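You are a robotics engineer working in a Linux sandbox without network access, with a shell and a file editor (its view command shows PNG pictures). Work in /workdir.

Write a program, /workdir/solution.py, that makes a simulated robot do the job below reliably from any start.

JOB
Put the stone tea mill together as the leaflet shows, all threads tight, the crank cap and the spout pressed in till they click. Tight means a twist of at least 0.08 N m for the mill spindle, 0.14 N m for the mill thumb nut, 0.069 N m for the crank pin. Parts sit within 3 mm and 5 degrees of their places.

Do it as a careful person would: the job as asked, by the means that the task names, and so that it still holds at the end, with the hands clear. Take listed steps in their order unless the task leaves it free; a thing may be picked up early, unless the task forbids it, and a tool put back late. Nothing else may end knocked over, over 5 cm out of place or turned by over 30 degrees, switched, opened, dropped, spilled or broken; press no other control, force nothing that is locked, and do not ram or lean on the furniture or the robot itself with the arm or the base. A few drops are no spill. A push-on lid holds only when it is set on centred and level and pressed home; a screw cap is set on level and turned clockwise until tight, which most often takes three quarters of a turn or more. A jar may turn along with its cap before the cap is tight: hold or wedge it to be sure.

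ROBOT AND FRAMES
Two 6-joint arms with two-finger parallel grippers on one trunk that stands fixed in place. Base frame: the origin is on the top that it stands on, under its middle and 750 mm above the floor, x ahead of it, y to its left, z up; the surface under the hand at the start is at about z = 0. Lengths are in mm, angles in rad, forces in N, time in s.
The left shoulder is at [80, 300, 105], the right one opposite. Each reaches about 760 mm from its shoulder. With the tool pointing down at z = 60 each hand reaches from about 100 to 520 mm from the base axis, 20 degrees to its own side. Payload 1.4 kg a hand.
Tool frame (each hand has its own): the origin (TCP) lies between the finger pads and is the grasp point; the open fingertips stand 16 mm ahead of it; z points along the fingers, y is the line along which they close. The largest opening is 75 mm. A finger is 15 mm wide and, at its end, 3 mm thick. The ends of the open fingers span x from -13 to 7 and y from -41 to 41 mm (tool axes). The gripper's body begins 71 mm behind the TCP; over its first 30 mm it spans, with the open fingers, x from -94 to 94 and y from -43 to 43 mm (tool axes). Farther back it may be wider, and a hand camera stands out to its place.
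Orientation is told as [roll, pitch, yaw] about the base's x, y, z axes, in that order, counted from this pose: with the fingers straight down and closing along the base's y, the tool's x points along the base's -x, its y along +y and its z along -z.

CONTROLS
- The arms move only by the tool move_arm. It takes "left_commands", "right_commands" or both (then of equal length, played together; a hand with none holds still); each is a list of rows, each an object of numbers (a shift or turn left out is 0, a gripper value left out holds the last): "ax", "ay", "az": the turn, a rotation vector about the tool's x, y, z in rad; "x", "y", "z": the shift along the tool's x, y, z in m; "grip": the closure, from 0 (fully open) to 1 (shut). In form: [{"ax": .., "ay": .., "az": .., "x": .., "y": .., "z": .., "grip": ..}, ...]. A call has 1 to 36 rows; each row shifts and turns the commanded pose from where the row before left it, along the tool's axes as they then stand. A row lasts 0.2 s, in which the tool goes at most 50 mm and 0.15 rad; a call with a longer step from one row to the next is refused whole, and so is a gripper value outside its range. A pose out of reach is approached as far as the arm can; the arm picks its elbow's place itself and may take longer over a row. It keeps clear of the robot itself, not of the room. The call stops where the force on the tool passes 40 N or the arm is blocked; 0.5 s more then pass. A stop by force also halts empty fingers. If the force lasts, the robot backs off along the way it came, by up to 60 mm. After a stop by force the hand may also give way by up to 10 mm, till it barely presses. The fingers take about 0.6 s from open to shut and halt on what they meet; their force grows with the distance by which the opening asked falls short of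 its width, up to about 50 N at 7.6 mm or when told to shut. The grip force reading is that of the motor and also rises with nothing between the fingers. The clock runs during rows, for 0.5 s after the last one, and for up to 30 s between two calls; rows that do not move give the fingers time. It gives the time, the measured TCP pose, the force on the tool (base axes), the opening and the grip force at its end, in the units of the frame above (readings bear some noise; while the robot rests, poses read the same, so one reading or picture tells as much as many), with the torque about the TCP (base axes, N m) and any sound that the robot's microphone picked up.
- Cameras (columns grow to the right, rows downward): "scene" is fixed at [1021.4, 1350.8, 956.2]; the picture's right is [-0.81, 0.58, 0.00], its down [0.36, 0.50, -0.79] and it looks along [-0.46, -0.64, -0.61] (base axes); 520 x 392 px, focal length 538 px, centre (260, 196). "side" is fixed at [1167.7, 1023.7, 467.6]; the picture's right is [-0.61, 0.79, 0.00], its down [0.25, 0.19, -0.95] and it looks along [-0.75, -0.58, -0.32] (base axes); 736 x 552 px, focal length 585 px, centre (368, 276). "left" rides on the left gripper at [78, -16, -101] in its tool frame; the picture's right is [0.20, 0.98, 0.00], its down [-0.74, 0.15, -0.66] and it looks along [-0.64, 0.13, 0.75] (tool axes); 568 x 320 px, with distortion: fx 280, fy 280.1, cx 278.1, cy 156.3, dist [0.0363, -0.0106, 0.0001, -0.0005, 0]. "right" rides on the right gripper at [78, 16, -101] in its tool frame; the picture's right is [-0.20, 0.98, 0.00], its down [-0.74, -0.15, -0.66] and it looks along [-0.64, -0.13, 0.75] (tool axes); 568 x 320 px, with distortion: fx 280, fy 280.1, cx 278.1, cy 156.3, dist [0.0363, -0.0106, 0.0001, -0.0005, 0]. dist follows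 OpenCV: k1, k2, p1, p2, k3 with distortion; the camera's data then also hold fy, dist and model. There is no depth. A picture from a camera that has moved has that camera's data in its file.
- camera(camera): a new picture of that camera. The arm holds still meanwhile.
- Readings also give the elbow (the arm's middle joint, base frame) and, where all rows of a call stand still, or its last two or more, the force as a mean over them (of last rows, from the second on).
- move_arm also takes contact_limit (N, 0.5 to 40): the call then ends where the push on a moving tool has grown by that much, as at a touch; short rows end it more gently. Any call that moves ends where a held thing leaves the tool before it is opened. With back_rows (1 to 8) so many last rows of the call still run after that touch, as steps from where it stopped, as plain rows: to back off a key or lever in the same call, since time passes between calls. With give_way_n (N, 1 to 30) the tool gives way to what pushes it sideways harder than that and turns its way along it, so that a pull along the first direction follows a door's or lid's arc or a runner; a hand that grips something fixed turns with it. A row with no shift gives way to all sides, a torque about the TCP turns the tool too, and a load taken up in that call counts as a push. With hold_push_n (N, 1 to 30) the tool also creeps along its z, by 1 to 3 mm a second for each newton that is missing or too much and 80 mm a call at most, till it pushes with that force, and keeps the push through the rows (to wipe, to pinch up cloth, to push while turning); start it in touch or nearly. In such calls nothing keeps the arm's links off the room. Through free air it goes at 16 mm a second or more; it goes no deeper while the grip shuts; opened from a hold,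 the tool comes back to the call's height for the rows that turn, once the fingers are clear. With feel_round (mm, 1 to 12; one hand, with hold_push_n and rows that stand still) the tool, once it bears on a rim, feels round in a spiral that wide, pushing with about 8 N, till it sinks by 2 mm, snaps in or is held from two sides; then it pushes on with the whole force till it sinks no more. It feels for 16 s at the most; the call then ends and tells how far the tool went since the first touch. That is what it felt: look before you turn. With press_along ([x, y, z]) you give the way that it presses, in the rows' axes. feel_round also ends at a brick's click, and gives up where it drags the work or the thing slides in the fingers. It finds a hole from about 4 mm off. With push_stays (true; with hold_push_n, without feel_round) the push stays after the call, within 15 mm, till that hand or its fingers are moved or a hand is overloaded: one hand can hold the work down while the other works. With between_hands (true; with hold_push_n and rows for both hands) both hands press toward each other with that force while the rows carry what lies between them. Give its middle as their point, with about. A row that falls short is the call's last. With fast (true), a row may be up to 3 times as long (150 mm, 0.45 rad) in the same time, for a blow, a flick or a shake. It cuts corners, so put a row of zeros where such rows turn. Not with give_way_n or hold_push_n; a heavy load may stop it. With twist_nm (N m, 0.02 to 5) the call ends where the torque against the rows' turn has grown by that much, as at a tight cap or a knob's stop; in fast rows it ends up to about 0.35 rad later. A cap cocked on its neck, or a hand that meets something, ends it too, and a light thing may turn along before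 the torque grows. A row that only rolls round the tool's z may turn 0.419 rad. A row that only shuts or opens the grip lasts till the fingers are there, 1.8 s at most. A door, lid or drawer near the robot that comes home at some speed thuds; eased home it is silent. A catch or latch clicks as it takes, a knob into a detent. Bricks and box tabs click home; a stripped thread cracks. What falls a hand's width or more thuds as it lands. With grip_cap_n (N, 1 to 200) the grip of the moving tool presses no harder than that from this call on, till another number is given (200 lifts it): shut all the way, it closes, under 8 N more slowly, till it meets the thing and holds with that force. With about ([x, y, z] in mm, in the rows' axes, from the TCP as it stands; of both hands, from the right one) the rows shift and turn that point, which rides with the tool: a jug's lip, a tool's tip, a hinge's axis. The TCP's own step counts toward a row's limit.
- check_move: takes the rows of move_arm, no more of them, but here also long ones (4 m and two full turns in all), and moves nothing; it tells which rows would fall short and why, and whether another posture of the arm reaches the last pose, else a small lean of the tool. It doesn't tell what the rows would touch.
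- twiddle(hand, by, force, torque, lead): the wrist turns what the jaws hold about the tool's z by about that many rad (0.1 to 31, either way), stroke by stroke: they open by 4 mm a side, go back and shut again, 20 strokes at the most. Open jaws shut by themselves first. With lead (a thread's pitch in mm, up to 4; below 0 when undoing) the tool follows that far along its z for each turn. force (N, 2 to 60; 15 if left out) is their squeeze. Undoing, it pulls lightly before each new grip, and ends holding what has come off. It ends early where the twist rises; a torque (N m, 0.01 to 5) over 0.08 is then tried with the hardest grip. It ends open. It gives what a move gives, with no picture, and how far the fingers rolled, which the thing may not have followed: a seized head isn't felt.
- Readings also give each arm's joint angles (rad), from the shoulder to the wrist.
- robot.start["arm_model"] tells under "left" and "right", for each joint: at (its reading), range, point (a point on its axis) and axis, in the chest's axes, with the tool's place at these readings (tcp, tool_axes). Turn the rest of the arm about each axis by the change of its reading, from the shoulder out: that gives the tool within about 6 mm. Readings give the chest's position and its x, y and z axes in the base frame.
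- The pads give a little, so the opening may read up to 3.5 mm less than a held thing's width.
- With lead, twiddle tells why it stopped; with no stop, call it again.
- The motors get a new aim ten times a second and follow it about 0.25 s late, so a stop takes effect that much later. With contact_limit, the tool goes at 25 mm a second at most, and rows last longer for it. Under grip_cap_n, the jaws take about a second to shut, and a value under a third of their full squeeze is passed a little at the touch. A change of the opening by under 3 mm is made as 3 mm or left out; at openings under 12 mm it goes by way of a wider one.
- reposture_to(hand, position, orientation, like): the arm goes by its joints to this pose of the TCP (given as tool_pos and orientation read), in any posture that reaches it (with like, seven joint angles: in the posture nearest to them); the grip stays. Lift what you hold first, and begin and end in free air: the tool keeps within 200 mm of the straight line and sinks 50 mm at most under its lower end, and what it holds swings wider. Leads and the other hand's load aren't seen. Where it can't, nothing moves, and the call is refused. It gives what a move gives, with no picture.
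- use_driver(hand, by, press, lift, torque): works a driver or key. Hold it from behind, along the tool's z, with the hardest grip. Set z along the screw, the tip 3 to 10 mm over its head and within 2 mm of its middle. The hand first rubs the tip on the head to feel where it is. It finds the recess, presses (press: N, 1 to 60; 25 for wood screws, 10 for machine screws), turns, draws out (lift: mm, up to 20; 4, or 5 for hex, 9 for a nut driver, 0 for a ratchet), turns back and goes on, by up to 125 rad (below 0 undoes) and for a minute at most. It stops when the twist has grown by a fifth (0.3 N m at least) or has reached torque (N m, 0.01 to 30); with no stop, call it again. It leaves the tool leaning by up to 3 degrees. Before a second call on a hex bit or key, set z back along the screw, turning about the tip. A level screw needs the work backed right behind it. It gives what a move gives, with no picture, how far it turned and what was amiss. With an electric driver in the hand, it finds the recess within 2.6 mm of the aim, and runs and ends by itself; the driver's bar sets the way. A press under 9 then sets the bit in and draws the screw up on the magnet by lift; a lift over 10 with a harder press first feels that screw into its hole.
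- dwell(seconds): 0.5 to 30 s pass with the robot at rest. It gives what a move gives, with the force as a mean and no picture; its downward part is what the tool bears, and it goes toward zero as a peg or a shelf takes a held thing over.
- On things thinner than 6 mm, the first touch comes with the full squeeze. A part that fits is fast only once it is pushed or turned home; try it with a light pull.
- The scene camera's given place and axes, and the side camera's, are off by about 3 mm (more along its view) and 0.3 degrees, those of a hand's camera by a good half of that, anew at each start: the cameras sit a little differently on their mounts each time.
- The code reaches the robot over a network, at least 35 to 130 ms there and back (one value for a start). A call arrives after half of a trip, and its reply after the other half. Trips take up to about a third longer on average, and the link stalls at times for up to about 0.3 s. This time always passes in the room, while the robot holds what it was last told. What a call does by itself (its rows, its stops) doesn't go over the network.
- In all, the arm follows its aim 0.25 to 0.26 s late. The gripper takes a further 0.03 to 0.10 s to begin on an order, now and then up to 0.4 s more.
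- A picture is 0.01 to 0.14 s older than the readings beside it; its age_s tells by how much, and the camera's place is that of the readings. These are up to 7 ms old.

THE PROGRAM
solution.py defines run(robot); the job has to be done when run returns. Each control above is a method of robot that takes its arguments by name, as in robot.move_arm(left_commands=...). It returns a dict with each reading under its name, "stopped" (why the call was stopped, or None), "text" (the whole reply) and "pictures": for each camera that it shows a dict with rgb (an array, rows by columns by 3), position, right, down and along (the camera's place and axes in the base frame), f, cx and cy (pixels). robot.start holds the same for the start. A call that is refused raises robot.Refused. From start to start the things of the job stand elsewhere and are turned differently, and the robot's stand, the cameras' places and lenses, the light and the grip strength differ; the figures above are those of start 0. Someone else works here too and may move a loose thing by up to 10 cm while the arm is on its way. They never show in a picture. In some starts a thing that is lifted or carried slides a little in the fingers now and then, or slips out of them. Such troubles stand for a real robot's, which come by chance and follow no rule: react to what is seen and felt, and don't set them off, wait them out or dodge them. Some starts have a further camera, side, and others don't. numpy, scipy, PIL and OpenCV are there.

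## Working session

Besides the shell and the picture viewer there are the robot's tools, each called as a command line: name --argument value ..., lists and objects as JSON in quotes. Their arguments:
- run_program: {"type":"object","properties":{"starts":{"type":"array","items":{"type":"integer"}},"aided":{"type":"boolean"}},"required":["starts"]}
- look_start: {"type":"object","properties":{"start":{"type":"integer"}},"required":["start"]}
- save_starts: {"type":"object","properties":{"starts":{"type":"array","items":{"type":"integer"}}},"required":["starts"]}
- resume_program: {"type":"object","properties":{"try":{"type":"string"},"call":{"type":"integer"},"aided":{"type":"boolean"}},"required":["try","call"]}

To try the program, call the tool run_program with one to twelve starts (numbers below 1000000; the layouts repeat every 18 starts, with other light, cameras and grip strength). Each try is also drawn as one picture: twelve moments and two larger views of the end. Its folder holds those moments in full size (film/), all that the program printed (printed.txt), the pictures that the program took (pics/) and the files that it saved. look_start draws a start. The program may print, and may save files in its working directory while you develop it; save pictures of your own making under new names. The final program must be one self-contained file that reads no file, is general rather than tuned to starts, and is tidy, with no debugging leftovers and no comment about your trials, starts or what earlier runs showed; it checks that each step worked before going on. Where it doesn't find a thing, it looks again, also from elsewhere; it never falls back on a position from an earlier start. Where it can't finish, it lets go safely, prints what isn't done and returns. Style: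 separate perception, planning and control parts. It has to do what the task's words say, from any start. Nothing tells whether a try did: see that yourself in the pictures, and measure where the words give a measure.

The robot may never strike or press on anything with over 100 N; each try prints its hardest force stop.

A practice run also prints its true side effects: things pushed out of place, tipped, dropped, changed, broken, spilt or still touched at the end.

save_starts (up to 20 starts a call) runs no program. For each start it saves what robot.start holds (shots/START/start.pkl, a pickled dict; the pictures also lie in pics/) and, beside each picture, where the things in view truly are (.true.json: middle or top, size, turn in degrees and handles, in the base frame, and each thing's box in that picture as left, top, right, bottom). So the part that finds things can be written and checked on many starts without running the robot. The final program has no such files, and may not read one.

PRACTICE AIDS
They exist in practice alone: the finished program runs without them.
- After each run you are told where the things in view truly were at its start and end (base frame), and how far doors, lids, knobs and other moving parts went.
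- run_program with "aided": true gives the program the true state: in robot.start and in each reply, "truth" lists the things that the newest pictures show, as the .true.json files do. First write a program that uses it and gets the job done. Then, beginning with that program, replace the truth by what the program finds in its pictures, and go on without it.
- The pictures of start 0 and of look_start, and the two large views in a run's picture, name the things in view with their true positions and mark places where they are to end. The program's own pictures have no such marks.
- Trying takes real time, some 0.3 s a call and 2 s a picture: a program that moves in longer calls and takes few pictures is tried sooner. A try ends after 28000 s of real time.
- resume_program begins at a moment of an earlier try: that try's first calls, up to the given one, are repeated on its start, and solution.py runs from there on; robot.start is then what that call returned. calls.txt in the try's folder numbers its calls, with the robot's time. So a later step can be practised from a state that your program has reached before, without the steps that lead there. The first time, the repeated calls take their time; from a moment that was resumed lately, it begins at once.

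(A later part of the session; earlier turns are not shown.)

View /workdir/tmp/scenes0.png

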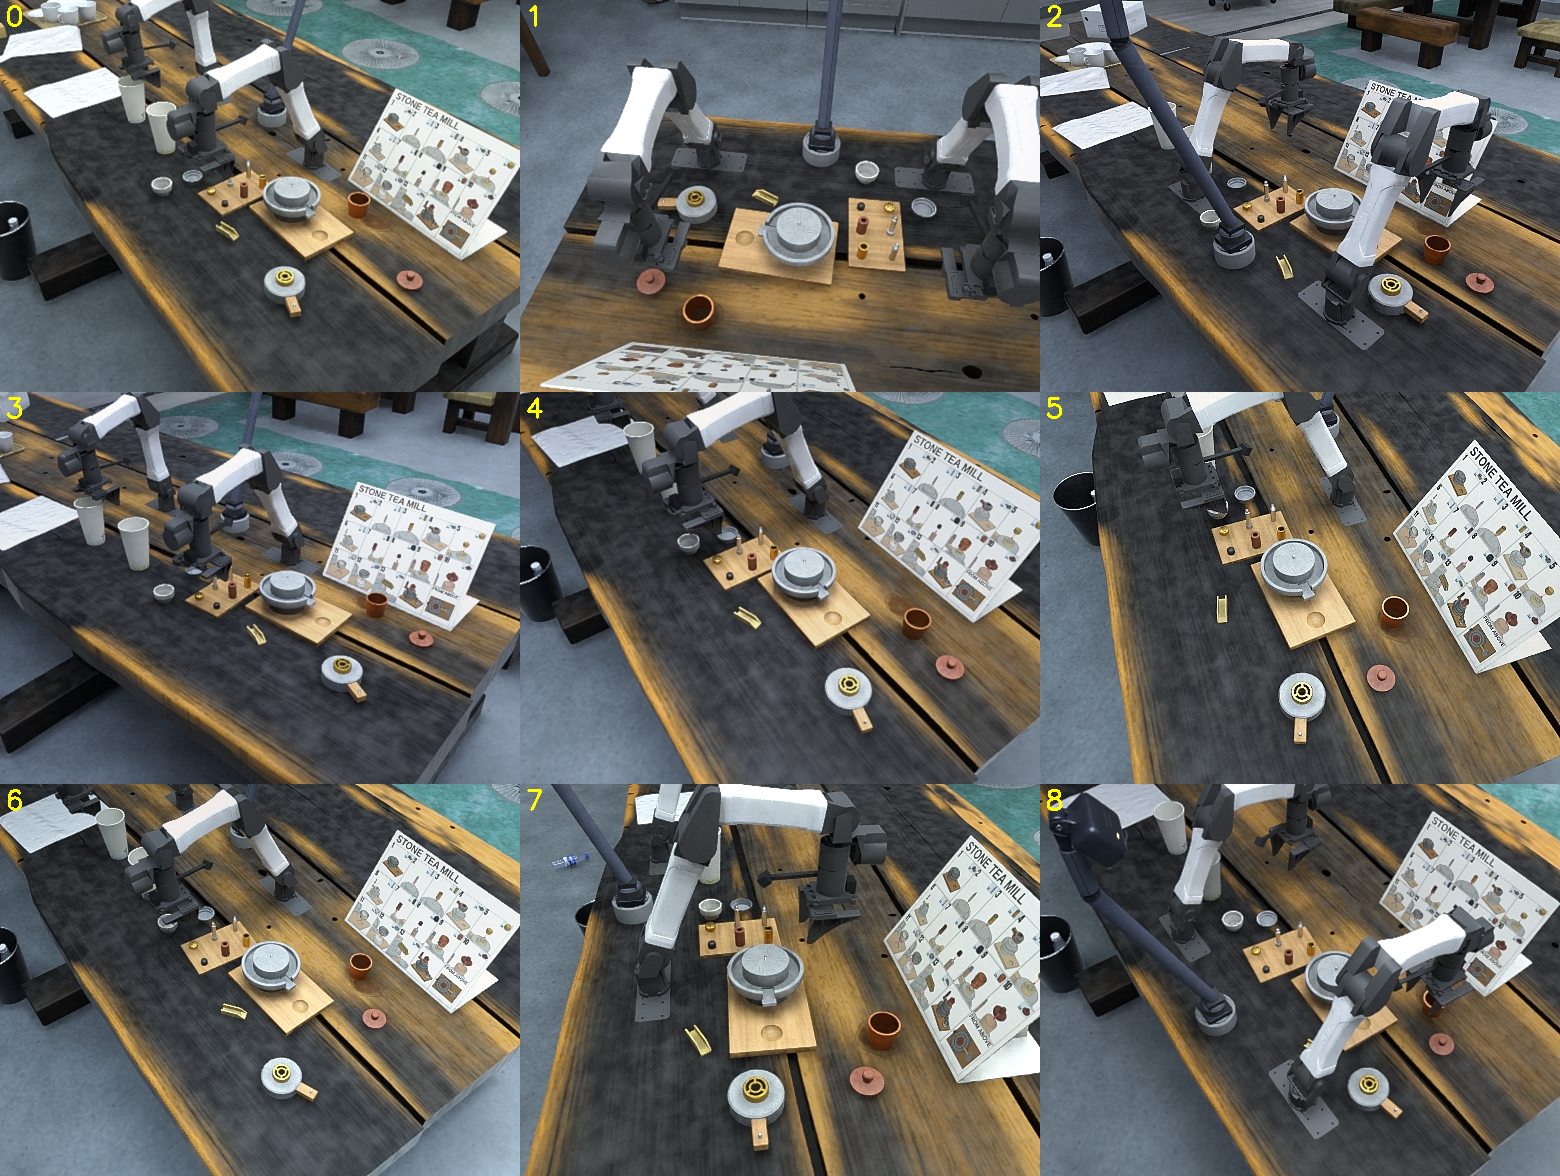

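View /workdir/tmp/scenes1.png

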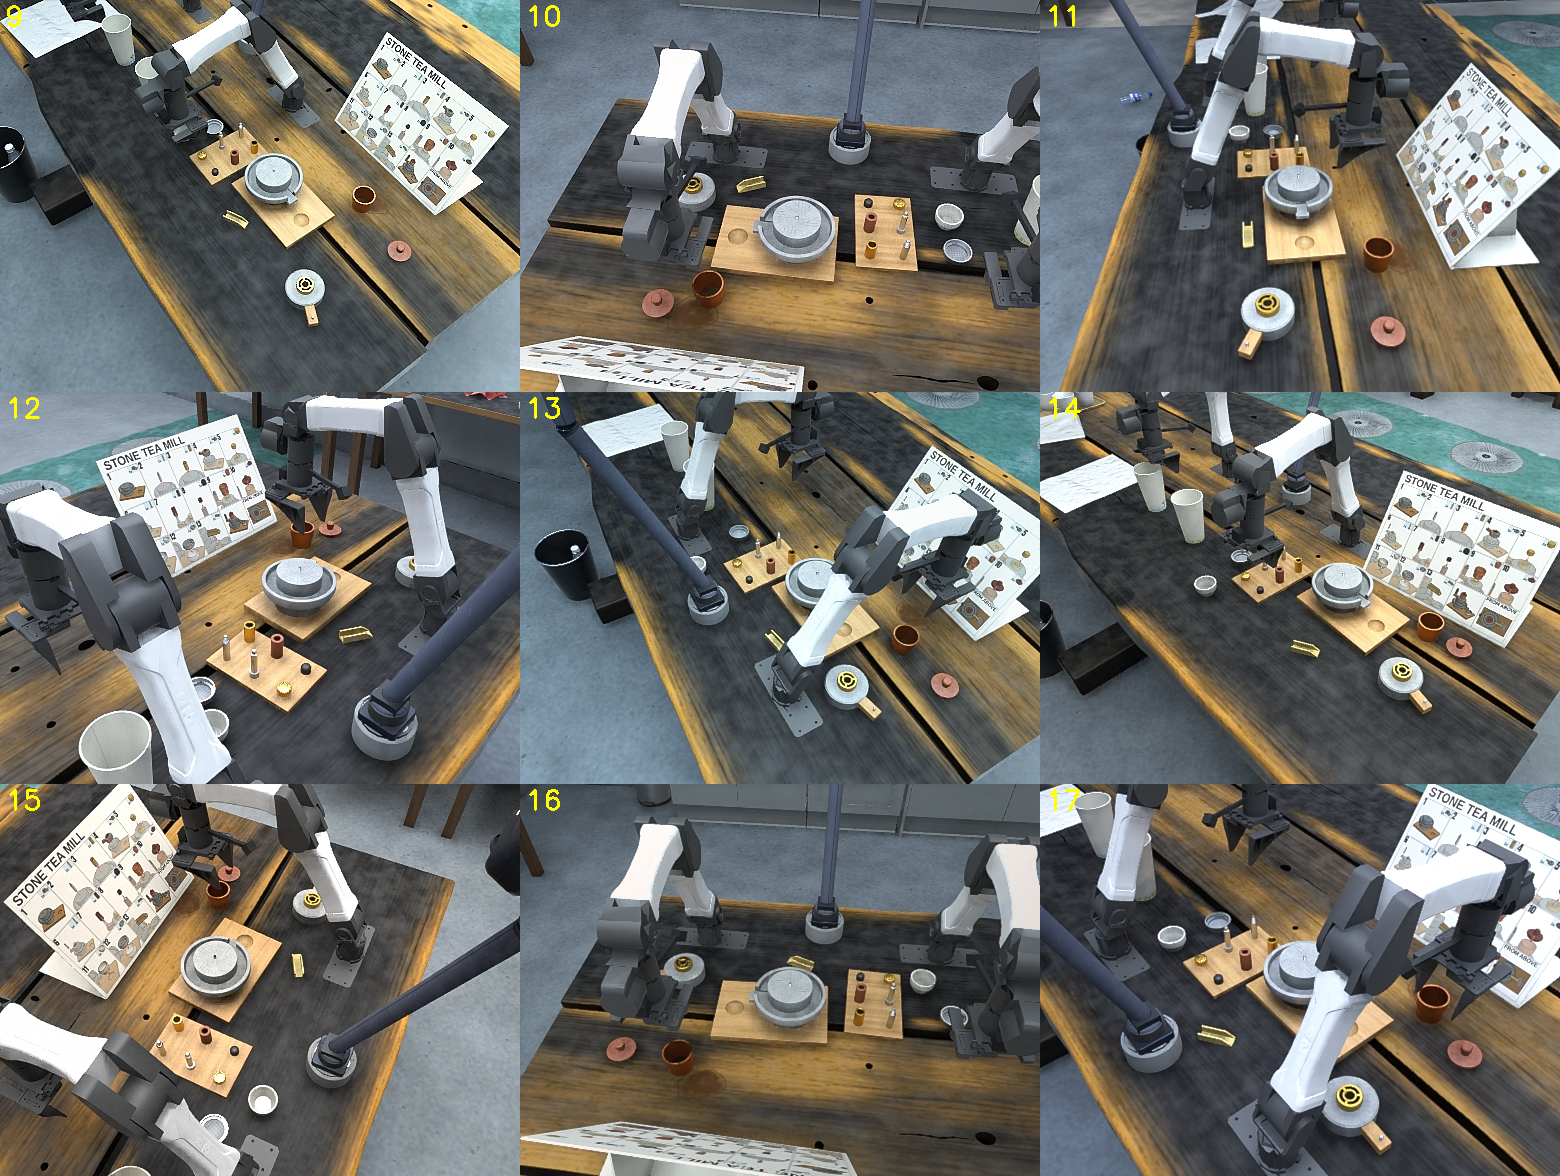

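View /workdir/tmp/leaf.png

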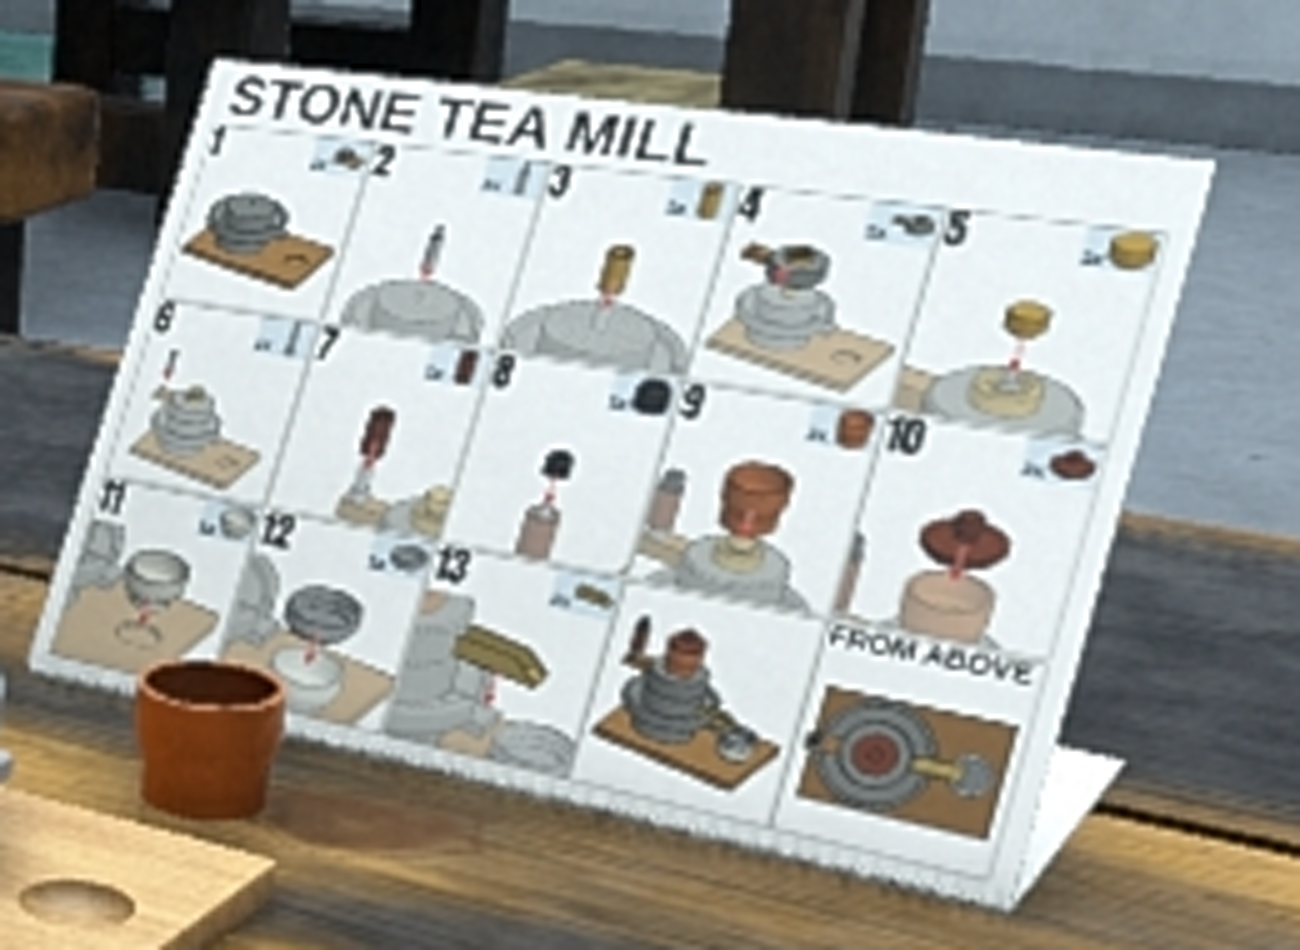

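look_start --start 1

```text
t: 0.0
left_tool_pos: [396.0, 296.8, 117.0]
left_orientation: [-0.004, 0.018, 0.0]
left_ft_force: [0.1, -0.1, 0.0]
left_ft_torque: [-0.01, 0.03, -0.01]
left_finger_gap: 74.9
left_gripper_force: 0.1
left_joint angles: [0.007, 0.44, 0.0, 1.323, 1.398, 1.567, 0.007]
left_elbow: [192.1, 299.0, 344.0]
right_tool_pos: [397.8, -296.3, 121.9]
right_orientation: [0.005, 0.021, 0.0]
right_ft_force: [0.0, 0.7, 0.4]
right_ft_torque: [0.02, -0.01, -0.03]
right_finger_gap: 74.9
right_gripper_force: 0.1
right_joint angles: [0.007, 0.454, 0.0, 1.283, 1.426, 1.566, 0.007]
right_elbow: [196.0, -299.0, 342.0]
chest position: [0.1, 0.2, 105.0]
chest axes: [[1.0, 0.0, 0.0], [0.0, 1.0, 0.0], [0.0, 0.0, 1.0]]
pictures: runs/002_start1/pics/000_scene.png, runs/002_start1/pics/000_right.png, runs/002_start1/pics/000_left.png, runs/002_start1/pics/000_side.png
```

```bash
cd /workdir; python3 -c "
import pickle,json,numpy as np,cv2,glob
for s in range(18):
    T={}
    for f in glob.glob(f'shots/{s}/pics/*.true.json'):
        for t in json.load(open(f))['things']:
            T[t['name']+str(t['centre'])]=t
    print(s,' | '.join('%s %d,%d y%d'%(t['name'].split()[-1],t['centre'][0],t['centre'][1],t['yaw']) for t in T.values() if t['name'].split()[-1] not in ('sleeve','grip','spindle','nut','pin','cap')))
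    b=[t for t in T.values() if t['name']=='peg board'][0]
    a=np.radians(b['yaw']);R=np.array([[np.cos(a),np.sin(a)],[-np.sin(a),np.cos(a)]])
    print('      ',[(t['name'].split()[-1],np.round(R@(np.array(t['centre'][:2])-b['centre'][:2])).tolist(),t['size'][2]) for t in T.values() if t['name'].split()[-1] in ('sleeve','grip','spindle','nut','pin','cap')])
    if s==1: print([t for t in T.values() if t['name']=='leaflet'])
"
```

```text
0 base 278,500 y89 | stone 468,688 y-112 | hopper 117,558 y119 | lid 203,826 y74 | bowl 517,156 y88 | sieve 415,155 y69 | spout 462,421 y103 | cup 388,-293 y101 | board 341,287 y93 | cup 397,-53 y102
       [('sleeve', [35.0, 68.0], 40.0), ('grip', [34.0, 0.0], 44.0), ('spindle', [-33.0, 68.0], 59.0), ('nut', [-35.0, -67.0], 17.0), ('pin', [-34.0, -0.0], 65.0), ('cap', [33.0, -68.0], 16.0)]
1 base 315,-73 y-93 | stone 229,-313 y96 | hopper 506,-213 y-112 | lid 441,-339 y-107 | bowl 75,122 y-107 | sieve 169,262 y-106 | spout 178,-129 y-115 | board 251,145 y-89 | cup 203,453 y-78 | leaflet 665,-126 y-89
       [('sleeve', [34.0, 68.0], 40.0), ('grip', [34.0, 0.0], 44.0), ('spindle', [-34.0, 69.0], 59.0), ('nut', [-33.0, -67.0], 17.0), ('pin', [-34.0, 1.0], 65.0), ('cap', [35.0, -68.0], 16.0)]
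[{'name': 'leaflet', 'centre': [665.0, -126.0, 133.0], 'size': [420.0, 193.0, 265.0], 'yaw': -89.0, 'tilt': 0, 'foot_top_z': [0.0, 265.0], 'box': [-21, 151, 68, 322]}]
2 base 257,-131 y-89 | stone 170,-370 y89 | hopper 357,-342 y-74 | lid 352,-463 y-58 | bowl 21,138 y-127 | sieve 182,249 y-115 | spout 58,-122 y-112 | cup 153,403 y-78 | leaflet 578,-85 y-90 | board 196,88 y-93
       [('sleeve', [34.0, 68.0], 40.0), ('grip', [34.0, -0.0], 44.0), ('spindle', [-34.0, 68.0], 59.0), ('nut', [-33.0, -68.0], 17.0), ('pin', [-34.0, 0.0], 65.0), ('cap', [35.0, -67.0], 16.0)]
3 base 279,495 y89 | stone 425,747 y-117 | hopper 131,655 y101 | lid 167,811 y109 | bowl 471,155 y85 | sieve 318,122 y120 | spout 430,470 y69 | cup 391,-293 y95 | board 344,272 y92 | cup 397,-53 y102
       [('sleeve', [34.0, 68.0], 40.0), ('grip', [34.0, -0.0], 44.0), ('spindle', [-34.0, 68.0], 59.0), ('nut', [-35.0, -68.0], 17.0), ('pin', [-34.0, 0.0], 65.0), ('cap', [33.0, -68.0], 16.0)]
4 base 278,576 y89 | stone 379,850 y-106 | hopper 136,787 y53 | lid 147,906 y101 | bowl 447,238 y116 | sieve 335,254 y89 | spout 444,541 y110 | cup 388,-192 y100 | board 344,369 y89 | cup 397,47 y102
       [('sleeve', [34.0, 68.0], 40.0), ('grip', [34.0, -0.0], 44.0), ('spindle', [-34.0, 68.0], 59.0), ('nut', [-34.0, -68.0], 17.0), ('pin', [-34.0, 0.0], 65.0), ('cap', [34.0, -68.0], 16.0)]
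5 base 281,568 y94 | stone 375,833 y-112 | hopper 102,700 y117 | lid 193,828 y102 | bowl 402,239 y110 | sieve 316,202 y82 | spout 470,546 y76 | cup 388,-192 y100 | board 338,355 y90 | cup 397,47 y102
       [('sleeve', [34.0, 68.0], 40.0), ('grip', [34.0, 0.0], 44.0), ('spindle', [-34.0, 68.0], 59.0), ('nut', [-34.0, -68.0], 17.0), ('pin', [-34.0, -0.0], 65.0), ('cap', [34.0, -68.0], 16.0)]
6 base 304,593 y92 | stone 461,833 y-69 | hopper 91,676 y54 | lid 169,817 y93 | bowl 430,214 y99 | sieve 318,237 y88 | spout 448,583 y126 | cup 388,-192 y100 | board 350,370 y84 | cup 397,47 y102
       [('sleeve', [34.0, 68.0], 40.0), ('grip', [34.0, -0.0], 44.0), ('spindle', [-33.0, 68.0], 59.0), ('nut', [-33.0, -68.0], 17.0), ('pin', [-33.0, -0.0], 65.0), ('cap', [34.0, -68.0], 16.0)]
7 base 299,-403 y-93 | stone 246,-647 y88 | hopper 503,-525 y-76 | lid 445,-619 y-124 | bowl 199,-43 y-92 | sieve 281,-29 y-95 | spout 152,-475 y-64 | cup 212,392 y-80 | board 262,-155 y-90 | cup 203,153 y-78
       [('sleeve', [34.0, 68.0], 40.0), ('grip', [34.0, -0.0], 44.0), ('spindle', [-34.0, 68.0], 59.0), ('nut', [-34.0, -68.0], 17.0), ('pin', [-34.0, 0.0], 65.0), ('cap', [34.0, -68.0], 16.0)]
8 base 296,-142 y-92 | stone 197,-396 y100 | hopper 475,-289 y-106 | lid 420,-382 y-96 | bowl 194,248 y-67 | sieve 282,205 y-90 | spout 157,-222 y-67 | cup 203,403 y-78 | board 255,77 y-98 | leaflet 703,-127 y-88
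       [('sleeve', [35.0, 68.0], 40.0), ('grip', [34.0, -0.0], 44.0), ('spindle', [-34.0, 68.0], 59.0), ('nut', [-34.0, -68.0], 17.0), ('pin', [-33.0, 0.0], 65.0), ('cap', [34.0, -68.0], 16.0)]
9 base 308,574 y91 | stone 432,839 y-115 | hopper 137,708 y58 | lid 157,875 y113 | bowl 404,215 y117 | sieve 318,245 y90 | spout 445,550 y116 | cup 388,-192 y100 | board 338,355 y90 | cup 397,47 y102
       [('sleeve', [34.0, 68.0], 40.0), ('grip', [34.0, 0.0], 44.0), ('spindle', [-34.0, 68.0], 59.0), ('nut', [-34.0, -68.0], 17.0), ('pin', [-34.0, -0.0], 65.0), ('cap', [34.0, -68.0], 16.0)]
10 base 313,-133 y-89 | stone 205,-365 y90 | hopper 454,-244 y-111 | lid 488,-338 y-106 | bowl 199,227 y-106 | sieve 282,241 y-86 | spout 158,-219 y-64 | cup 203,403 y-78 | leaflet 666,-254 y-89 | board 245,91 y-87
       [('sleeve', [33.0, 68.0], 40.0), ('grip', [33.0, 0.0], 44.0), ('spindle', [-34.0, 68.0], 59.0), ('nut', [-34.0, -68.0], 17.0), ('pin', [-34.0, -0.0], 65.0), ('cap', [35.0, -67.0], 16.0)]
11 base 304,-397 y-89 | stone 212,-672 y63 | hopper 451,-537 y-97 | lid 433,-705 y-78 | bowl 157,-25 y-66 | sieve 256,-1 y-94 | spout 184,-435 y-88 | cup 212,392 y-80 | board 251,-155 y-88 | cup 203,153 y-78
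       [('sleeve', [34.0, 68.0], 40.0), ('grip', [34.0, -0.0], 44.0), ('spindle', [-34.0, 67.0], 59.0), ('nut', [-33.0, -68.0], 17.0), ('pin', [-34.0, 0.0], 65.0), ('cap', [35.0, -68.0], 16.0)]
12 base 316,-195 y-89 | stone 190,-455 y104 | hopper 477,-362 y-96 | lid 456,-455 y-118 | bowl 202,197 y-107 | sieve 282,155 y-90 | spout 168,-165 y-121 | cup 203,353 y-78 | leaflet 693,-190 y-90 | board 242,24 y-85
       [('sleeve', [34.0, 67.0], 40.0), ('grip', [33.0, -1.0], 44.0), ('spindle', [-34.0, 68.0], 59.0), ('nut', [-35.0, -68.0], 17.0), ('pin', [-34.0, -0.0], 65.0), ('cap', [33.0, -68.0], 16.0)]
13 base 256,-143 y-89 | stone 182,-379 y102 | hopper 363,-328 y-111 | lid 375,-459 y-120 | bowl 20,139 y-61 | sieve 188,217 y-81 | spout 101,-177 y-80 | leaflet 622,-192 y-90 | cup 153,403 y-78 | board 196,69 y-87
       [('sleeve', [35.0, 68.0], 40.0), ('grip', [34.0, 0.0], 44.0), ('spindle', [-33.0, 68.0], 59.0), ('nut', [-34.0, -68.0], 17.0), ('pin', [-34.0, -0.0], 65.0), ('cap', [34.0, -68.0], 16.0)]
14 base 292,508 y86 | stone 388,747 y-107 | hopper 215,690 y90 | lid 204,770 y95 | bowl 516,180 y112 | sieve 362,140 y104 | spout 470,516 y117 | cup 388,-292 y100 | board 348,261 y86 | cup 397,-53 y102
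       [('sleeve', [33.0, 68.0], 40.0), ('grip', [34.0, 0.0], 44.0), ('spindle', [-35.0, 68.0], 59.0), ('nut', [-33.0, -67.0], 17.0), ('pin', [-34.0, 1.0], 65.0), ('cap', [34.0, -68.0], 16.0)]
15 base 308,-125 y-94 | stone 199,-406 y96 | hopper 425,-307 y-89 | lid 444,-403 y-67 | bowl 92,136 y-99 | sieve 157,225 y-114 | spout 160,-207 y-62 | cup 203,403 y-78 | board 262,95 y-90 | leaflet 619,-142 y-89
       [('sleeve', [34.0, 68.0], 40.0), ('grip', [34.0, -0.0], 44.0), ('spindle', [-34.0, 68.0], 59.0), ('nut', [-34.0, -68.0], 17.0), ('pin', [-34.0, 0.0], 65.0), ('cap', [34.0, -68.0], 16.0)]
16 base 302,-102 y-88 | stone 212,-350 y115 | hopper 459,-272 y-109 | lid 440,-404 y-99 | bowl 179,241 y-92 | sieve 274,302 y-72 | spout 136,-53 y-112 | board 244,128 y-92 | cup 203,453 y-78 | leaflet 697,-141 y-92
       [('sleeve', [35.0, 68.0], 40.0), ('grip', [34.0, 0.0], 44.0), ('spindle', [-33.0, 68.0], 59.0), ('nut', [-34.0, -68.0], 17.0), ('pin', [-34.0, -0.0], 65.0), ('cap', [34.0, -68.0], 16.0)]
17 base 298,-104 y-90 | stone 192,-333 y86 | hopper 459,-250 y-66 | lid 428,-359 y-109 | bowl 167,231 y-82 | sieve 280,230 y-75 | spout 103,-50 y-54 | cup 203,453 y-78 | board 249,102 y-90 | leaflet 696,-140 y-90
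       [('sleeve', [34.0, 68.0], 40.0), ('grip', [34.0, -0.0], 44.0), ('spindle', [-34.0, 68.0], 59.0), ('nut', [-34.0, -68.0], 17.0), ('pin', [-34.0, 0.0], 65.0), ('cap', [34.0, -68.0], 16.0)]
```

View /workdir/runs/002_start1/pics/000_side.png

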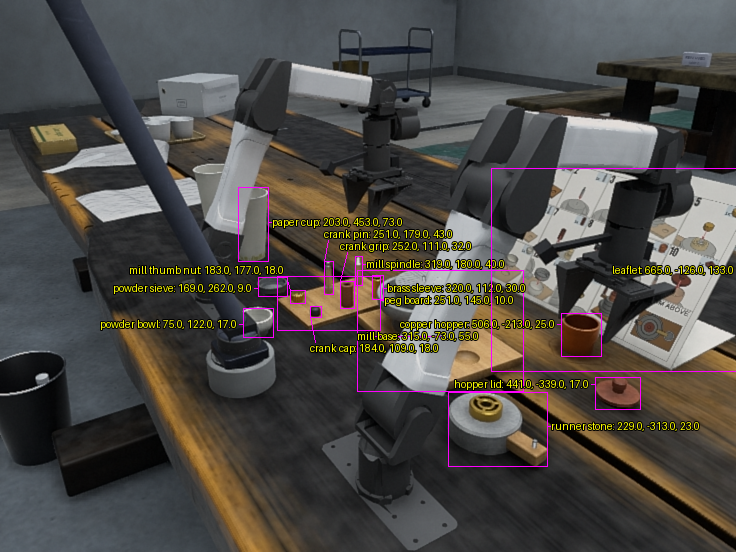

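View /workdir/runs/002_start1/pics/000_scene.png

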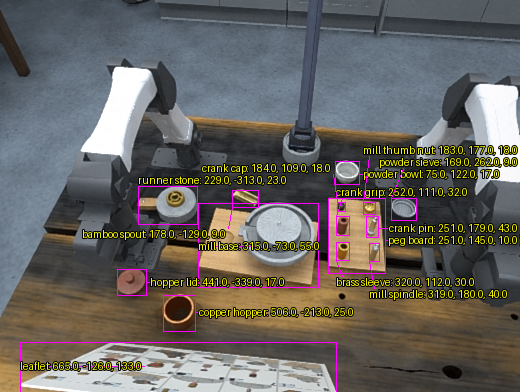

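```bash
cd /workdir; mkdir -p dev; cat > dev/kin.py <<'EOF'
import numpy as np
from scipy.spatial.transform import Rotation as Rot
DOWN = np.diag([-1.0, 1.0, -1.0])
def rot(v): return Rot.from_rotvec(np.asarray(v, float)).as_matrix()
def rotvec(R): return Rot.from_matrix(R).as_rotvec()
def ori2R(o): return Rot.from_euler('xyz', o).as_matrix() @ DOWN
def R2ori(R): return Rot.from_matrix(R @ DOWN.T).as_euler('xyz')
class Model:
    def __init__(s, start, hand):
        m = start['arm_model'][hand]
        c = np.array(start['chest position'], float)
        s.at = np.array(m['at']); s.rng = np.array(m['range'])
        s.pt = np.array(m['point']) + np.array([0,0,105.]); s.ax = np.array(m['axis'])
        s.tcp = np.array(m['tcp']) + np.array([0,0,105.]); s.R = np.array(m['tool_axes']).T
    def fk(s, q, jac=False):
        R = np.eye(3); t = np.zeros(3); P=[];A=[]
        for i in range(7):
            n = np.linalg.norm(s.ax[i])
            if n < .5:
                P.append(np.zeros(3));A.append(np.zeros(3));continue
            a = s.ax[i]/n
            P.append(R@s.pt[i]+t); A.append(R@a)
            Ri = rot(a*(q[i]-s.at[i]))
            t = t + R@(s.pt[i]-Ri@s.pt[i]); R = R@Ri
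        p = R@s.tcp+t
        if jac:
            J=np.array([np.r_[np.cross(a,p-pp),a] for a,pp in zip(A,P)]).T
            return p,R@s.R,J
        return p, R@s.R
    def ik(s,p,R,q0=None):
        q=np.array(s.at if q0 is None else q0,float)
        for it in range(60):
            pp,RR,J=s.fk(q,True)
            e=np.r_[p-pp,200*rotvec(R@RR.T)]
            J=J.copy();J[3:]*=200
            if np.linalg.norm(e)<1e-2:break
            dq=J.T@np.linalg.solve(J@J.T+25*np.eye(6),e)
            dq*=min(1,.4/np.abs(dq).max()); q+=dq
        return q,np.linalg.norm(e),np.minimum(q-s.rng[:,0],s.rng[:,1]-q)[[0,1,3,4,5,6]].min()
EOF
cat > solution.py <<'EOF'
import os, sys, time
import numpy as np
def run(robot):
    print(os.getcwd(), os.listdir('.'), os.path.exists('/workdir/dev/kin.py'), os.cpu_count())
    def show(r): print(r['t'], r['left_tool_pos'], r['left_orientation'], r['left_ft_force'], r['left_ft_torque'], r['left_joint angles'], r['stopped'], list(r['pictures']))
    r = robot.move_arm(left_commands=[{}]); print(r['text']); print(list(r))
    for i in range(3): show(robot.move_arm(left_commands=[{}]))
    for i in range(5): show(robot.move_arm(left_commands=[{'z':-0.004}]))
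    for i in range(5): show(robot.move_arm(left_commands=[{'z':0.004}]))
    for i in range(8): show(robot.move_arm(left_commands=[{'y':0.001}]))
    for i in range(8): show(robot.move_arm(left_commands=[{'y':-0.001}]))
    for i in range(8): show(robot.move_arm(left_commands=[{'x':0.001}]))
    for i in range(8): show(robot.move_arm(left_commands=[{'x':-0.001}]))
    r = robot.check_move(left_commands=[{'z':-0.02}]*6); print(r['text']); print({k:v for k,v in r.items() if k!='text'})
    r = robot.camera(camera='left'); print(r['text'], list(r))
    r = robot.dwell(seconds=0.5); print(r['text'], list(r))
    print(dir(robot))
EOF
python3 -c "
import sys; sys.path.insert(0,'dev')
from kin import *
import pickle
d=pickle.load(open('shots/0/start.pkl','rb'))
M=Model(d,'left')
print(M.fk(M.at), ori2R(d['left_orientation']))
for lean in (0,5,10,20,30,45):
    out=[]
    for r in (150,200,250,300,350,400,450,500,550):
        best=None;lo=None
        for z in range(0,400,5):
            R=rot([0,-np.radians(lean),0])@DOWN
            q,e,m=M.ik(np.array([60+r,300,z]),R)
            if e<.1 and m>0:
                best=z
                if lo is None: lo=z
        out.append((r,lo,best))
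    print(lean,out)
"
```

```text
(array([396.2, 296.6, 121.5]), array([[-9.999e-01,  0.000e+00, -1.610e-02],
       [ 1.000e-04,  1.000e+00, -4.900e-03],
       [ 1.610e-02, -4.900e-03, -9.999e-01]])) [[-9.99872003e-01 -7.99962534e-05 -1.59991174e-02]
 [ 0.00000000e+00  9.99987500e-01 -4.99997917e-03]
 [ 1.59993173e-02 -4.99933918e-03 -9.99859504e-01]]
0 [(150, 0, 165), (200, 0, 175), (250, 0, 175), (300, 0, 165), (350, 0, 145), (400, 0, 110), (450, 0, 50), (500, None, None), (550, None, None)]
5 [(150, 0, 180), (200, 0, 195), (250, 0, 195), (300, 0, 190), (350, 0, 170), (400, 0, 140), (450, 0, 90), (500, None, None), (550, None, None)]
10 [(150, 0, 195), (200, 0, 210), (250, 0, 215), (300, 0, 210), (350, 0, 195), (400, 0, 170), (450, 0, 125), (500, 0, 45), (550, None, None)]
20 [(150, 0, 225), (200, 0, 245), (250, 0, 255), (300, 0, 255), (350, 0, 250), (400, 0, 225), (450, 0, 190), (500, 0, 135), (550, 0, 25)]
30 [(150, 0, 265), (200, 0, 290), (250, 0, 300), (300, 0, 305), (350, 0, 300), (400, 0, 280), (450, 0, 250), (500, 0, 200), (550, 0, 130)]
45 [(150, 0, 330), (200, 0, 360), (250, 0, 370), (300, 0, 375), (350, 0, 370), (400, 0, 355), (450, 0, 330), (500, 0, 290), (550, 0, 240)]
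```

run_program --starts '[1]' --aided true

```text
start 1: the program ran to its end; ended at 37 s after 49 calls; force stops 0; side effects: none; picture: runs/003_start1/film.png
truly, at the start (base frame, mm): mill base middle [315.0, -73.0, 55.0], turned -93.0 degrees; brass sleeve middle [320.0, 112.0, 30.0], turned -89.0 degrees; runner stone middle [229.0, -313.0, 23.0], turned 96.0 degrees; crank grip middle [252.0, 111.0, 32.0], turned -89.0 degrees; copper hopper middle [506.0, -213.0, 25.0], turned -112.0 degrees; hopper lid middle [441.0, -339.0, 17.0], turned -107.0 degrees; powder bowl middle [75.0, 122.0, 17.0], turned -107.0 degrees; powder sieve middle [169.0, 262.0, 9.0], turned -106.0 degrees; mill spindle middle [319.0, 180.0, 40.0], turned -89.0 degrees; mill thumb nut middle [183.0, 177.0, 18.0], turned -89.0 degrees; crank pin middle [251.0, 179.0, 43.0], turned -89.0 degrees; crank cap middle [184.0, 109.0, 18.0], turned -89.0 degrees; bamboo spout middle [178.0, -129.0, 9.0], turned -115.0 degrees; peg board middle [251.0, 145.0, 10.0], turned -89.0 degrees; paper cup middle [203.0, 453.0, 73.0], turned -78.0 degrees; leaflet middle [665.0, -126.0, 133.0], turned -89.0 degrees
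truly, at the end (base frame, mm): mill base middle [315.0, -73.0, 55.0], turned -93.0 degrees; brass sleeve middle [320.0, 112.0, 30.0], turned -89.0 degrees; runner stone middle [229.0, -313.0, 23.0], turned 96.0 degrees; crank grip middle [252.0, 111.0, 32.0], turned -89.0 degrees; copper hopper middle [506.0, -213.0, 25.0], turned -112.0 degrees; hopper lid middle [441.0, -339.0, 17.0], turned -107.0 degrees; powder bowl middle [75.0, 122.0, 17.0], turned -107.0 degrees; powder sieve middle [169.0, 262.0, 9.0], turned -106.0 degrees; mill spindle middle [319.0, 180.0, 40.0], turned -89.0 degrees; mill thumb nut middle [183.0, 177.0, 18.0], turned -89.0 degrees; crank pin middle [251.0, 179.0, 43.0], turned -89.0 degrees; crank cap middle [184.0, 109.0, 18.0], turned -89.0 degrees; bamboo spout middle [178.0, -129.0, 9.0], turned -115.0 degrees; peg board middle [251.0, 145.0, 10.0], turned -89.0 degrees; paper cup middle [203.0, 453.0, 73.0], turned -78.0 degrees; leaflet middle [665.0, -126.0, 133.0], turned -89.0 degrees
3.0], 'size': [18.0, 17.0, 65.0], 'yaw': -89.0, 'tilt': 0, 'foot_top_z': [10.0, 75.0]}, {'name': 'crank cap', 'centre': [184.0, 109.0, 18.0], 'size': [20.0, 20.0, 16.0], 'yaw': -89.0, 'tilt': 0, 'foot_top_z': [10.0, 26.0]}, {'name': 'bamboo spout', 'centre': [178.0, -129.0, 9.0], 'size': [65.0, 22.0, 18.0], 'yaw': -115.0, 'tilt': 0, 'foot_top_z': [0.0, 18.0]}, {'name': 'peg board', 'centre': [251.0, 145.0, 10.0], 'size': [125.0, 195.0, 20.0], 'yaw': -89.0, 'tilt': 0, 'foot_top_z': [0.0, 20.0]}, {'name': 'paper cup', 'centre': [203.0, 453.0, 73.0], 'size': [89.0, 87.0, 146.0], 'yaw': -78.0, 'tilt': 0, 'foot_top_z': [0.0, 146.0]}, {'name': 'leaflet', 'centre': [665.0, -126.0, 133.0], 'size': [420.0, 193.0, 265.0], 'yaw': -89.0, 'tilt': 0, 'foot_top_z':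 [0.0, 265.0]}], 'pictures': {}}
taken ['stopped', 'text', 'taken', 'truth', 'pictures']
t: 37.1
left_tool_pos: [395.2, 297.0, 117.9]
left_orientation: [-0.004, 0.014, -0.002]
left_ft_force: [-0.6, 0.4, -0.5]
left_mean force: [-1.2, 0.33, -0.58]
left_ft_torque: [0.0, 0.0, -0.04]
left_finger_gap: 74.9
left_gripper_force: 0.0
left_joint angles: [0.007, 0.433, 0.0, 1.326, 1.396, 1.567, 0.005]
left_elbow: [191.1, 299.4, 344.9]
right_tool_pos: [397.9, -296.2, 121.9]
right_orientation: [0.005, 0.021, 0.002]
right_ft_force: [0.0, -0.1, 1.1]
right_mean force: [0.08, 0.01, 0.04]
right_ft_torque: [0.0, 0.05, 0.05]
right_finger_gap: 74.9
right_gripper_force: 0.3
right_joint angles: [0.007, 0.454, 0.0, 1.283, 1.426, 1.566, 0.007]
right_elbow: [196.0, -299.0, 342.0]
chest position: [0.1, 0.2, 105.0]
chest axes: [[1.0, 0.0, 0.0], [0.0, 1.0, 0.0], [0.0, 0.0, 1.0]] ['stopped', 'text', 't', 'left_tool_pos', 'left_orientation', 'left_ft_force', 'left_mean force', 'left_ft_torque', 'left_finger_gap', 'left_gripper_force', 'left_joint angles', 'left_elbow', 'right_tool_pos', 'right_orientation', 'right_ft_force', 'right_mean force', 'right_ft_torque', 'right_finger_gap', 'right_gripper_force', 'right_joint angles', 'right_elbow', 'chest position', 'chest axes', 'truth', 'pictures']
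['Refused', '__class__', '__delattr__', '__dict__', '__dir__', '__doc__', '__eq__', '__firstlineno__', '__format__', '__ge__', '__getattr__', '__getattribute__', '__getstate__', '__gt__', '__hash__', '__init__', '__init_subclass__', '__le__', '__lt__', '__module__', '__ne__', '__new__', '__reduce__', '__reduce_ex__', '__repr__', '__setattr__', '__sizeof__', '__static_attributes__', '__str__', '__subclasshook__', '__weakref__', '_answer', '_n', 'start']
```

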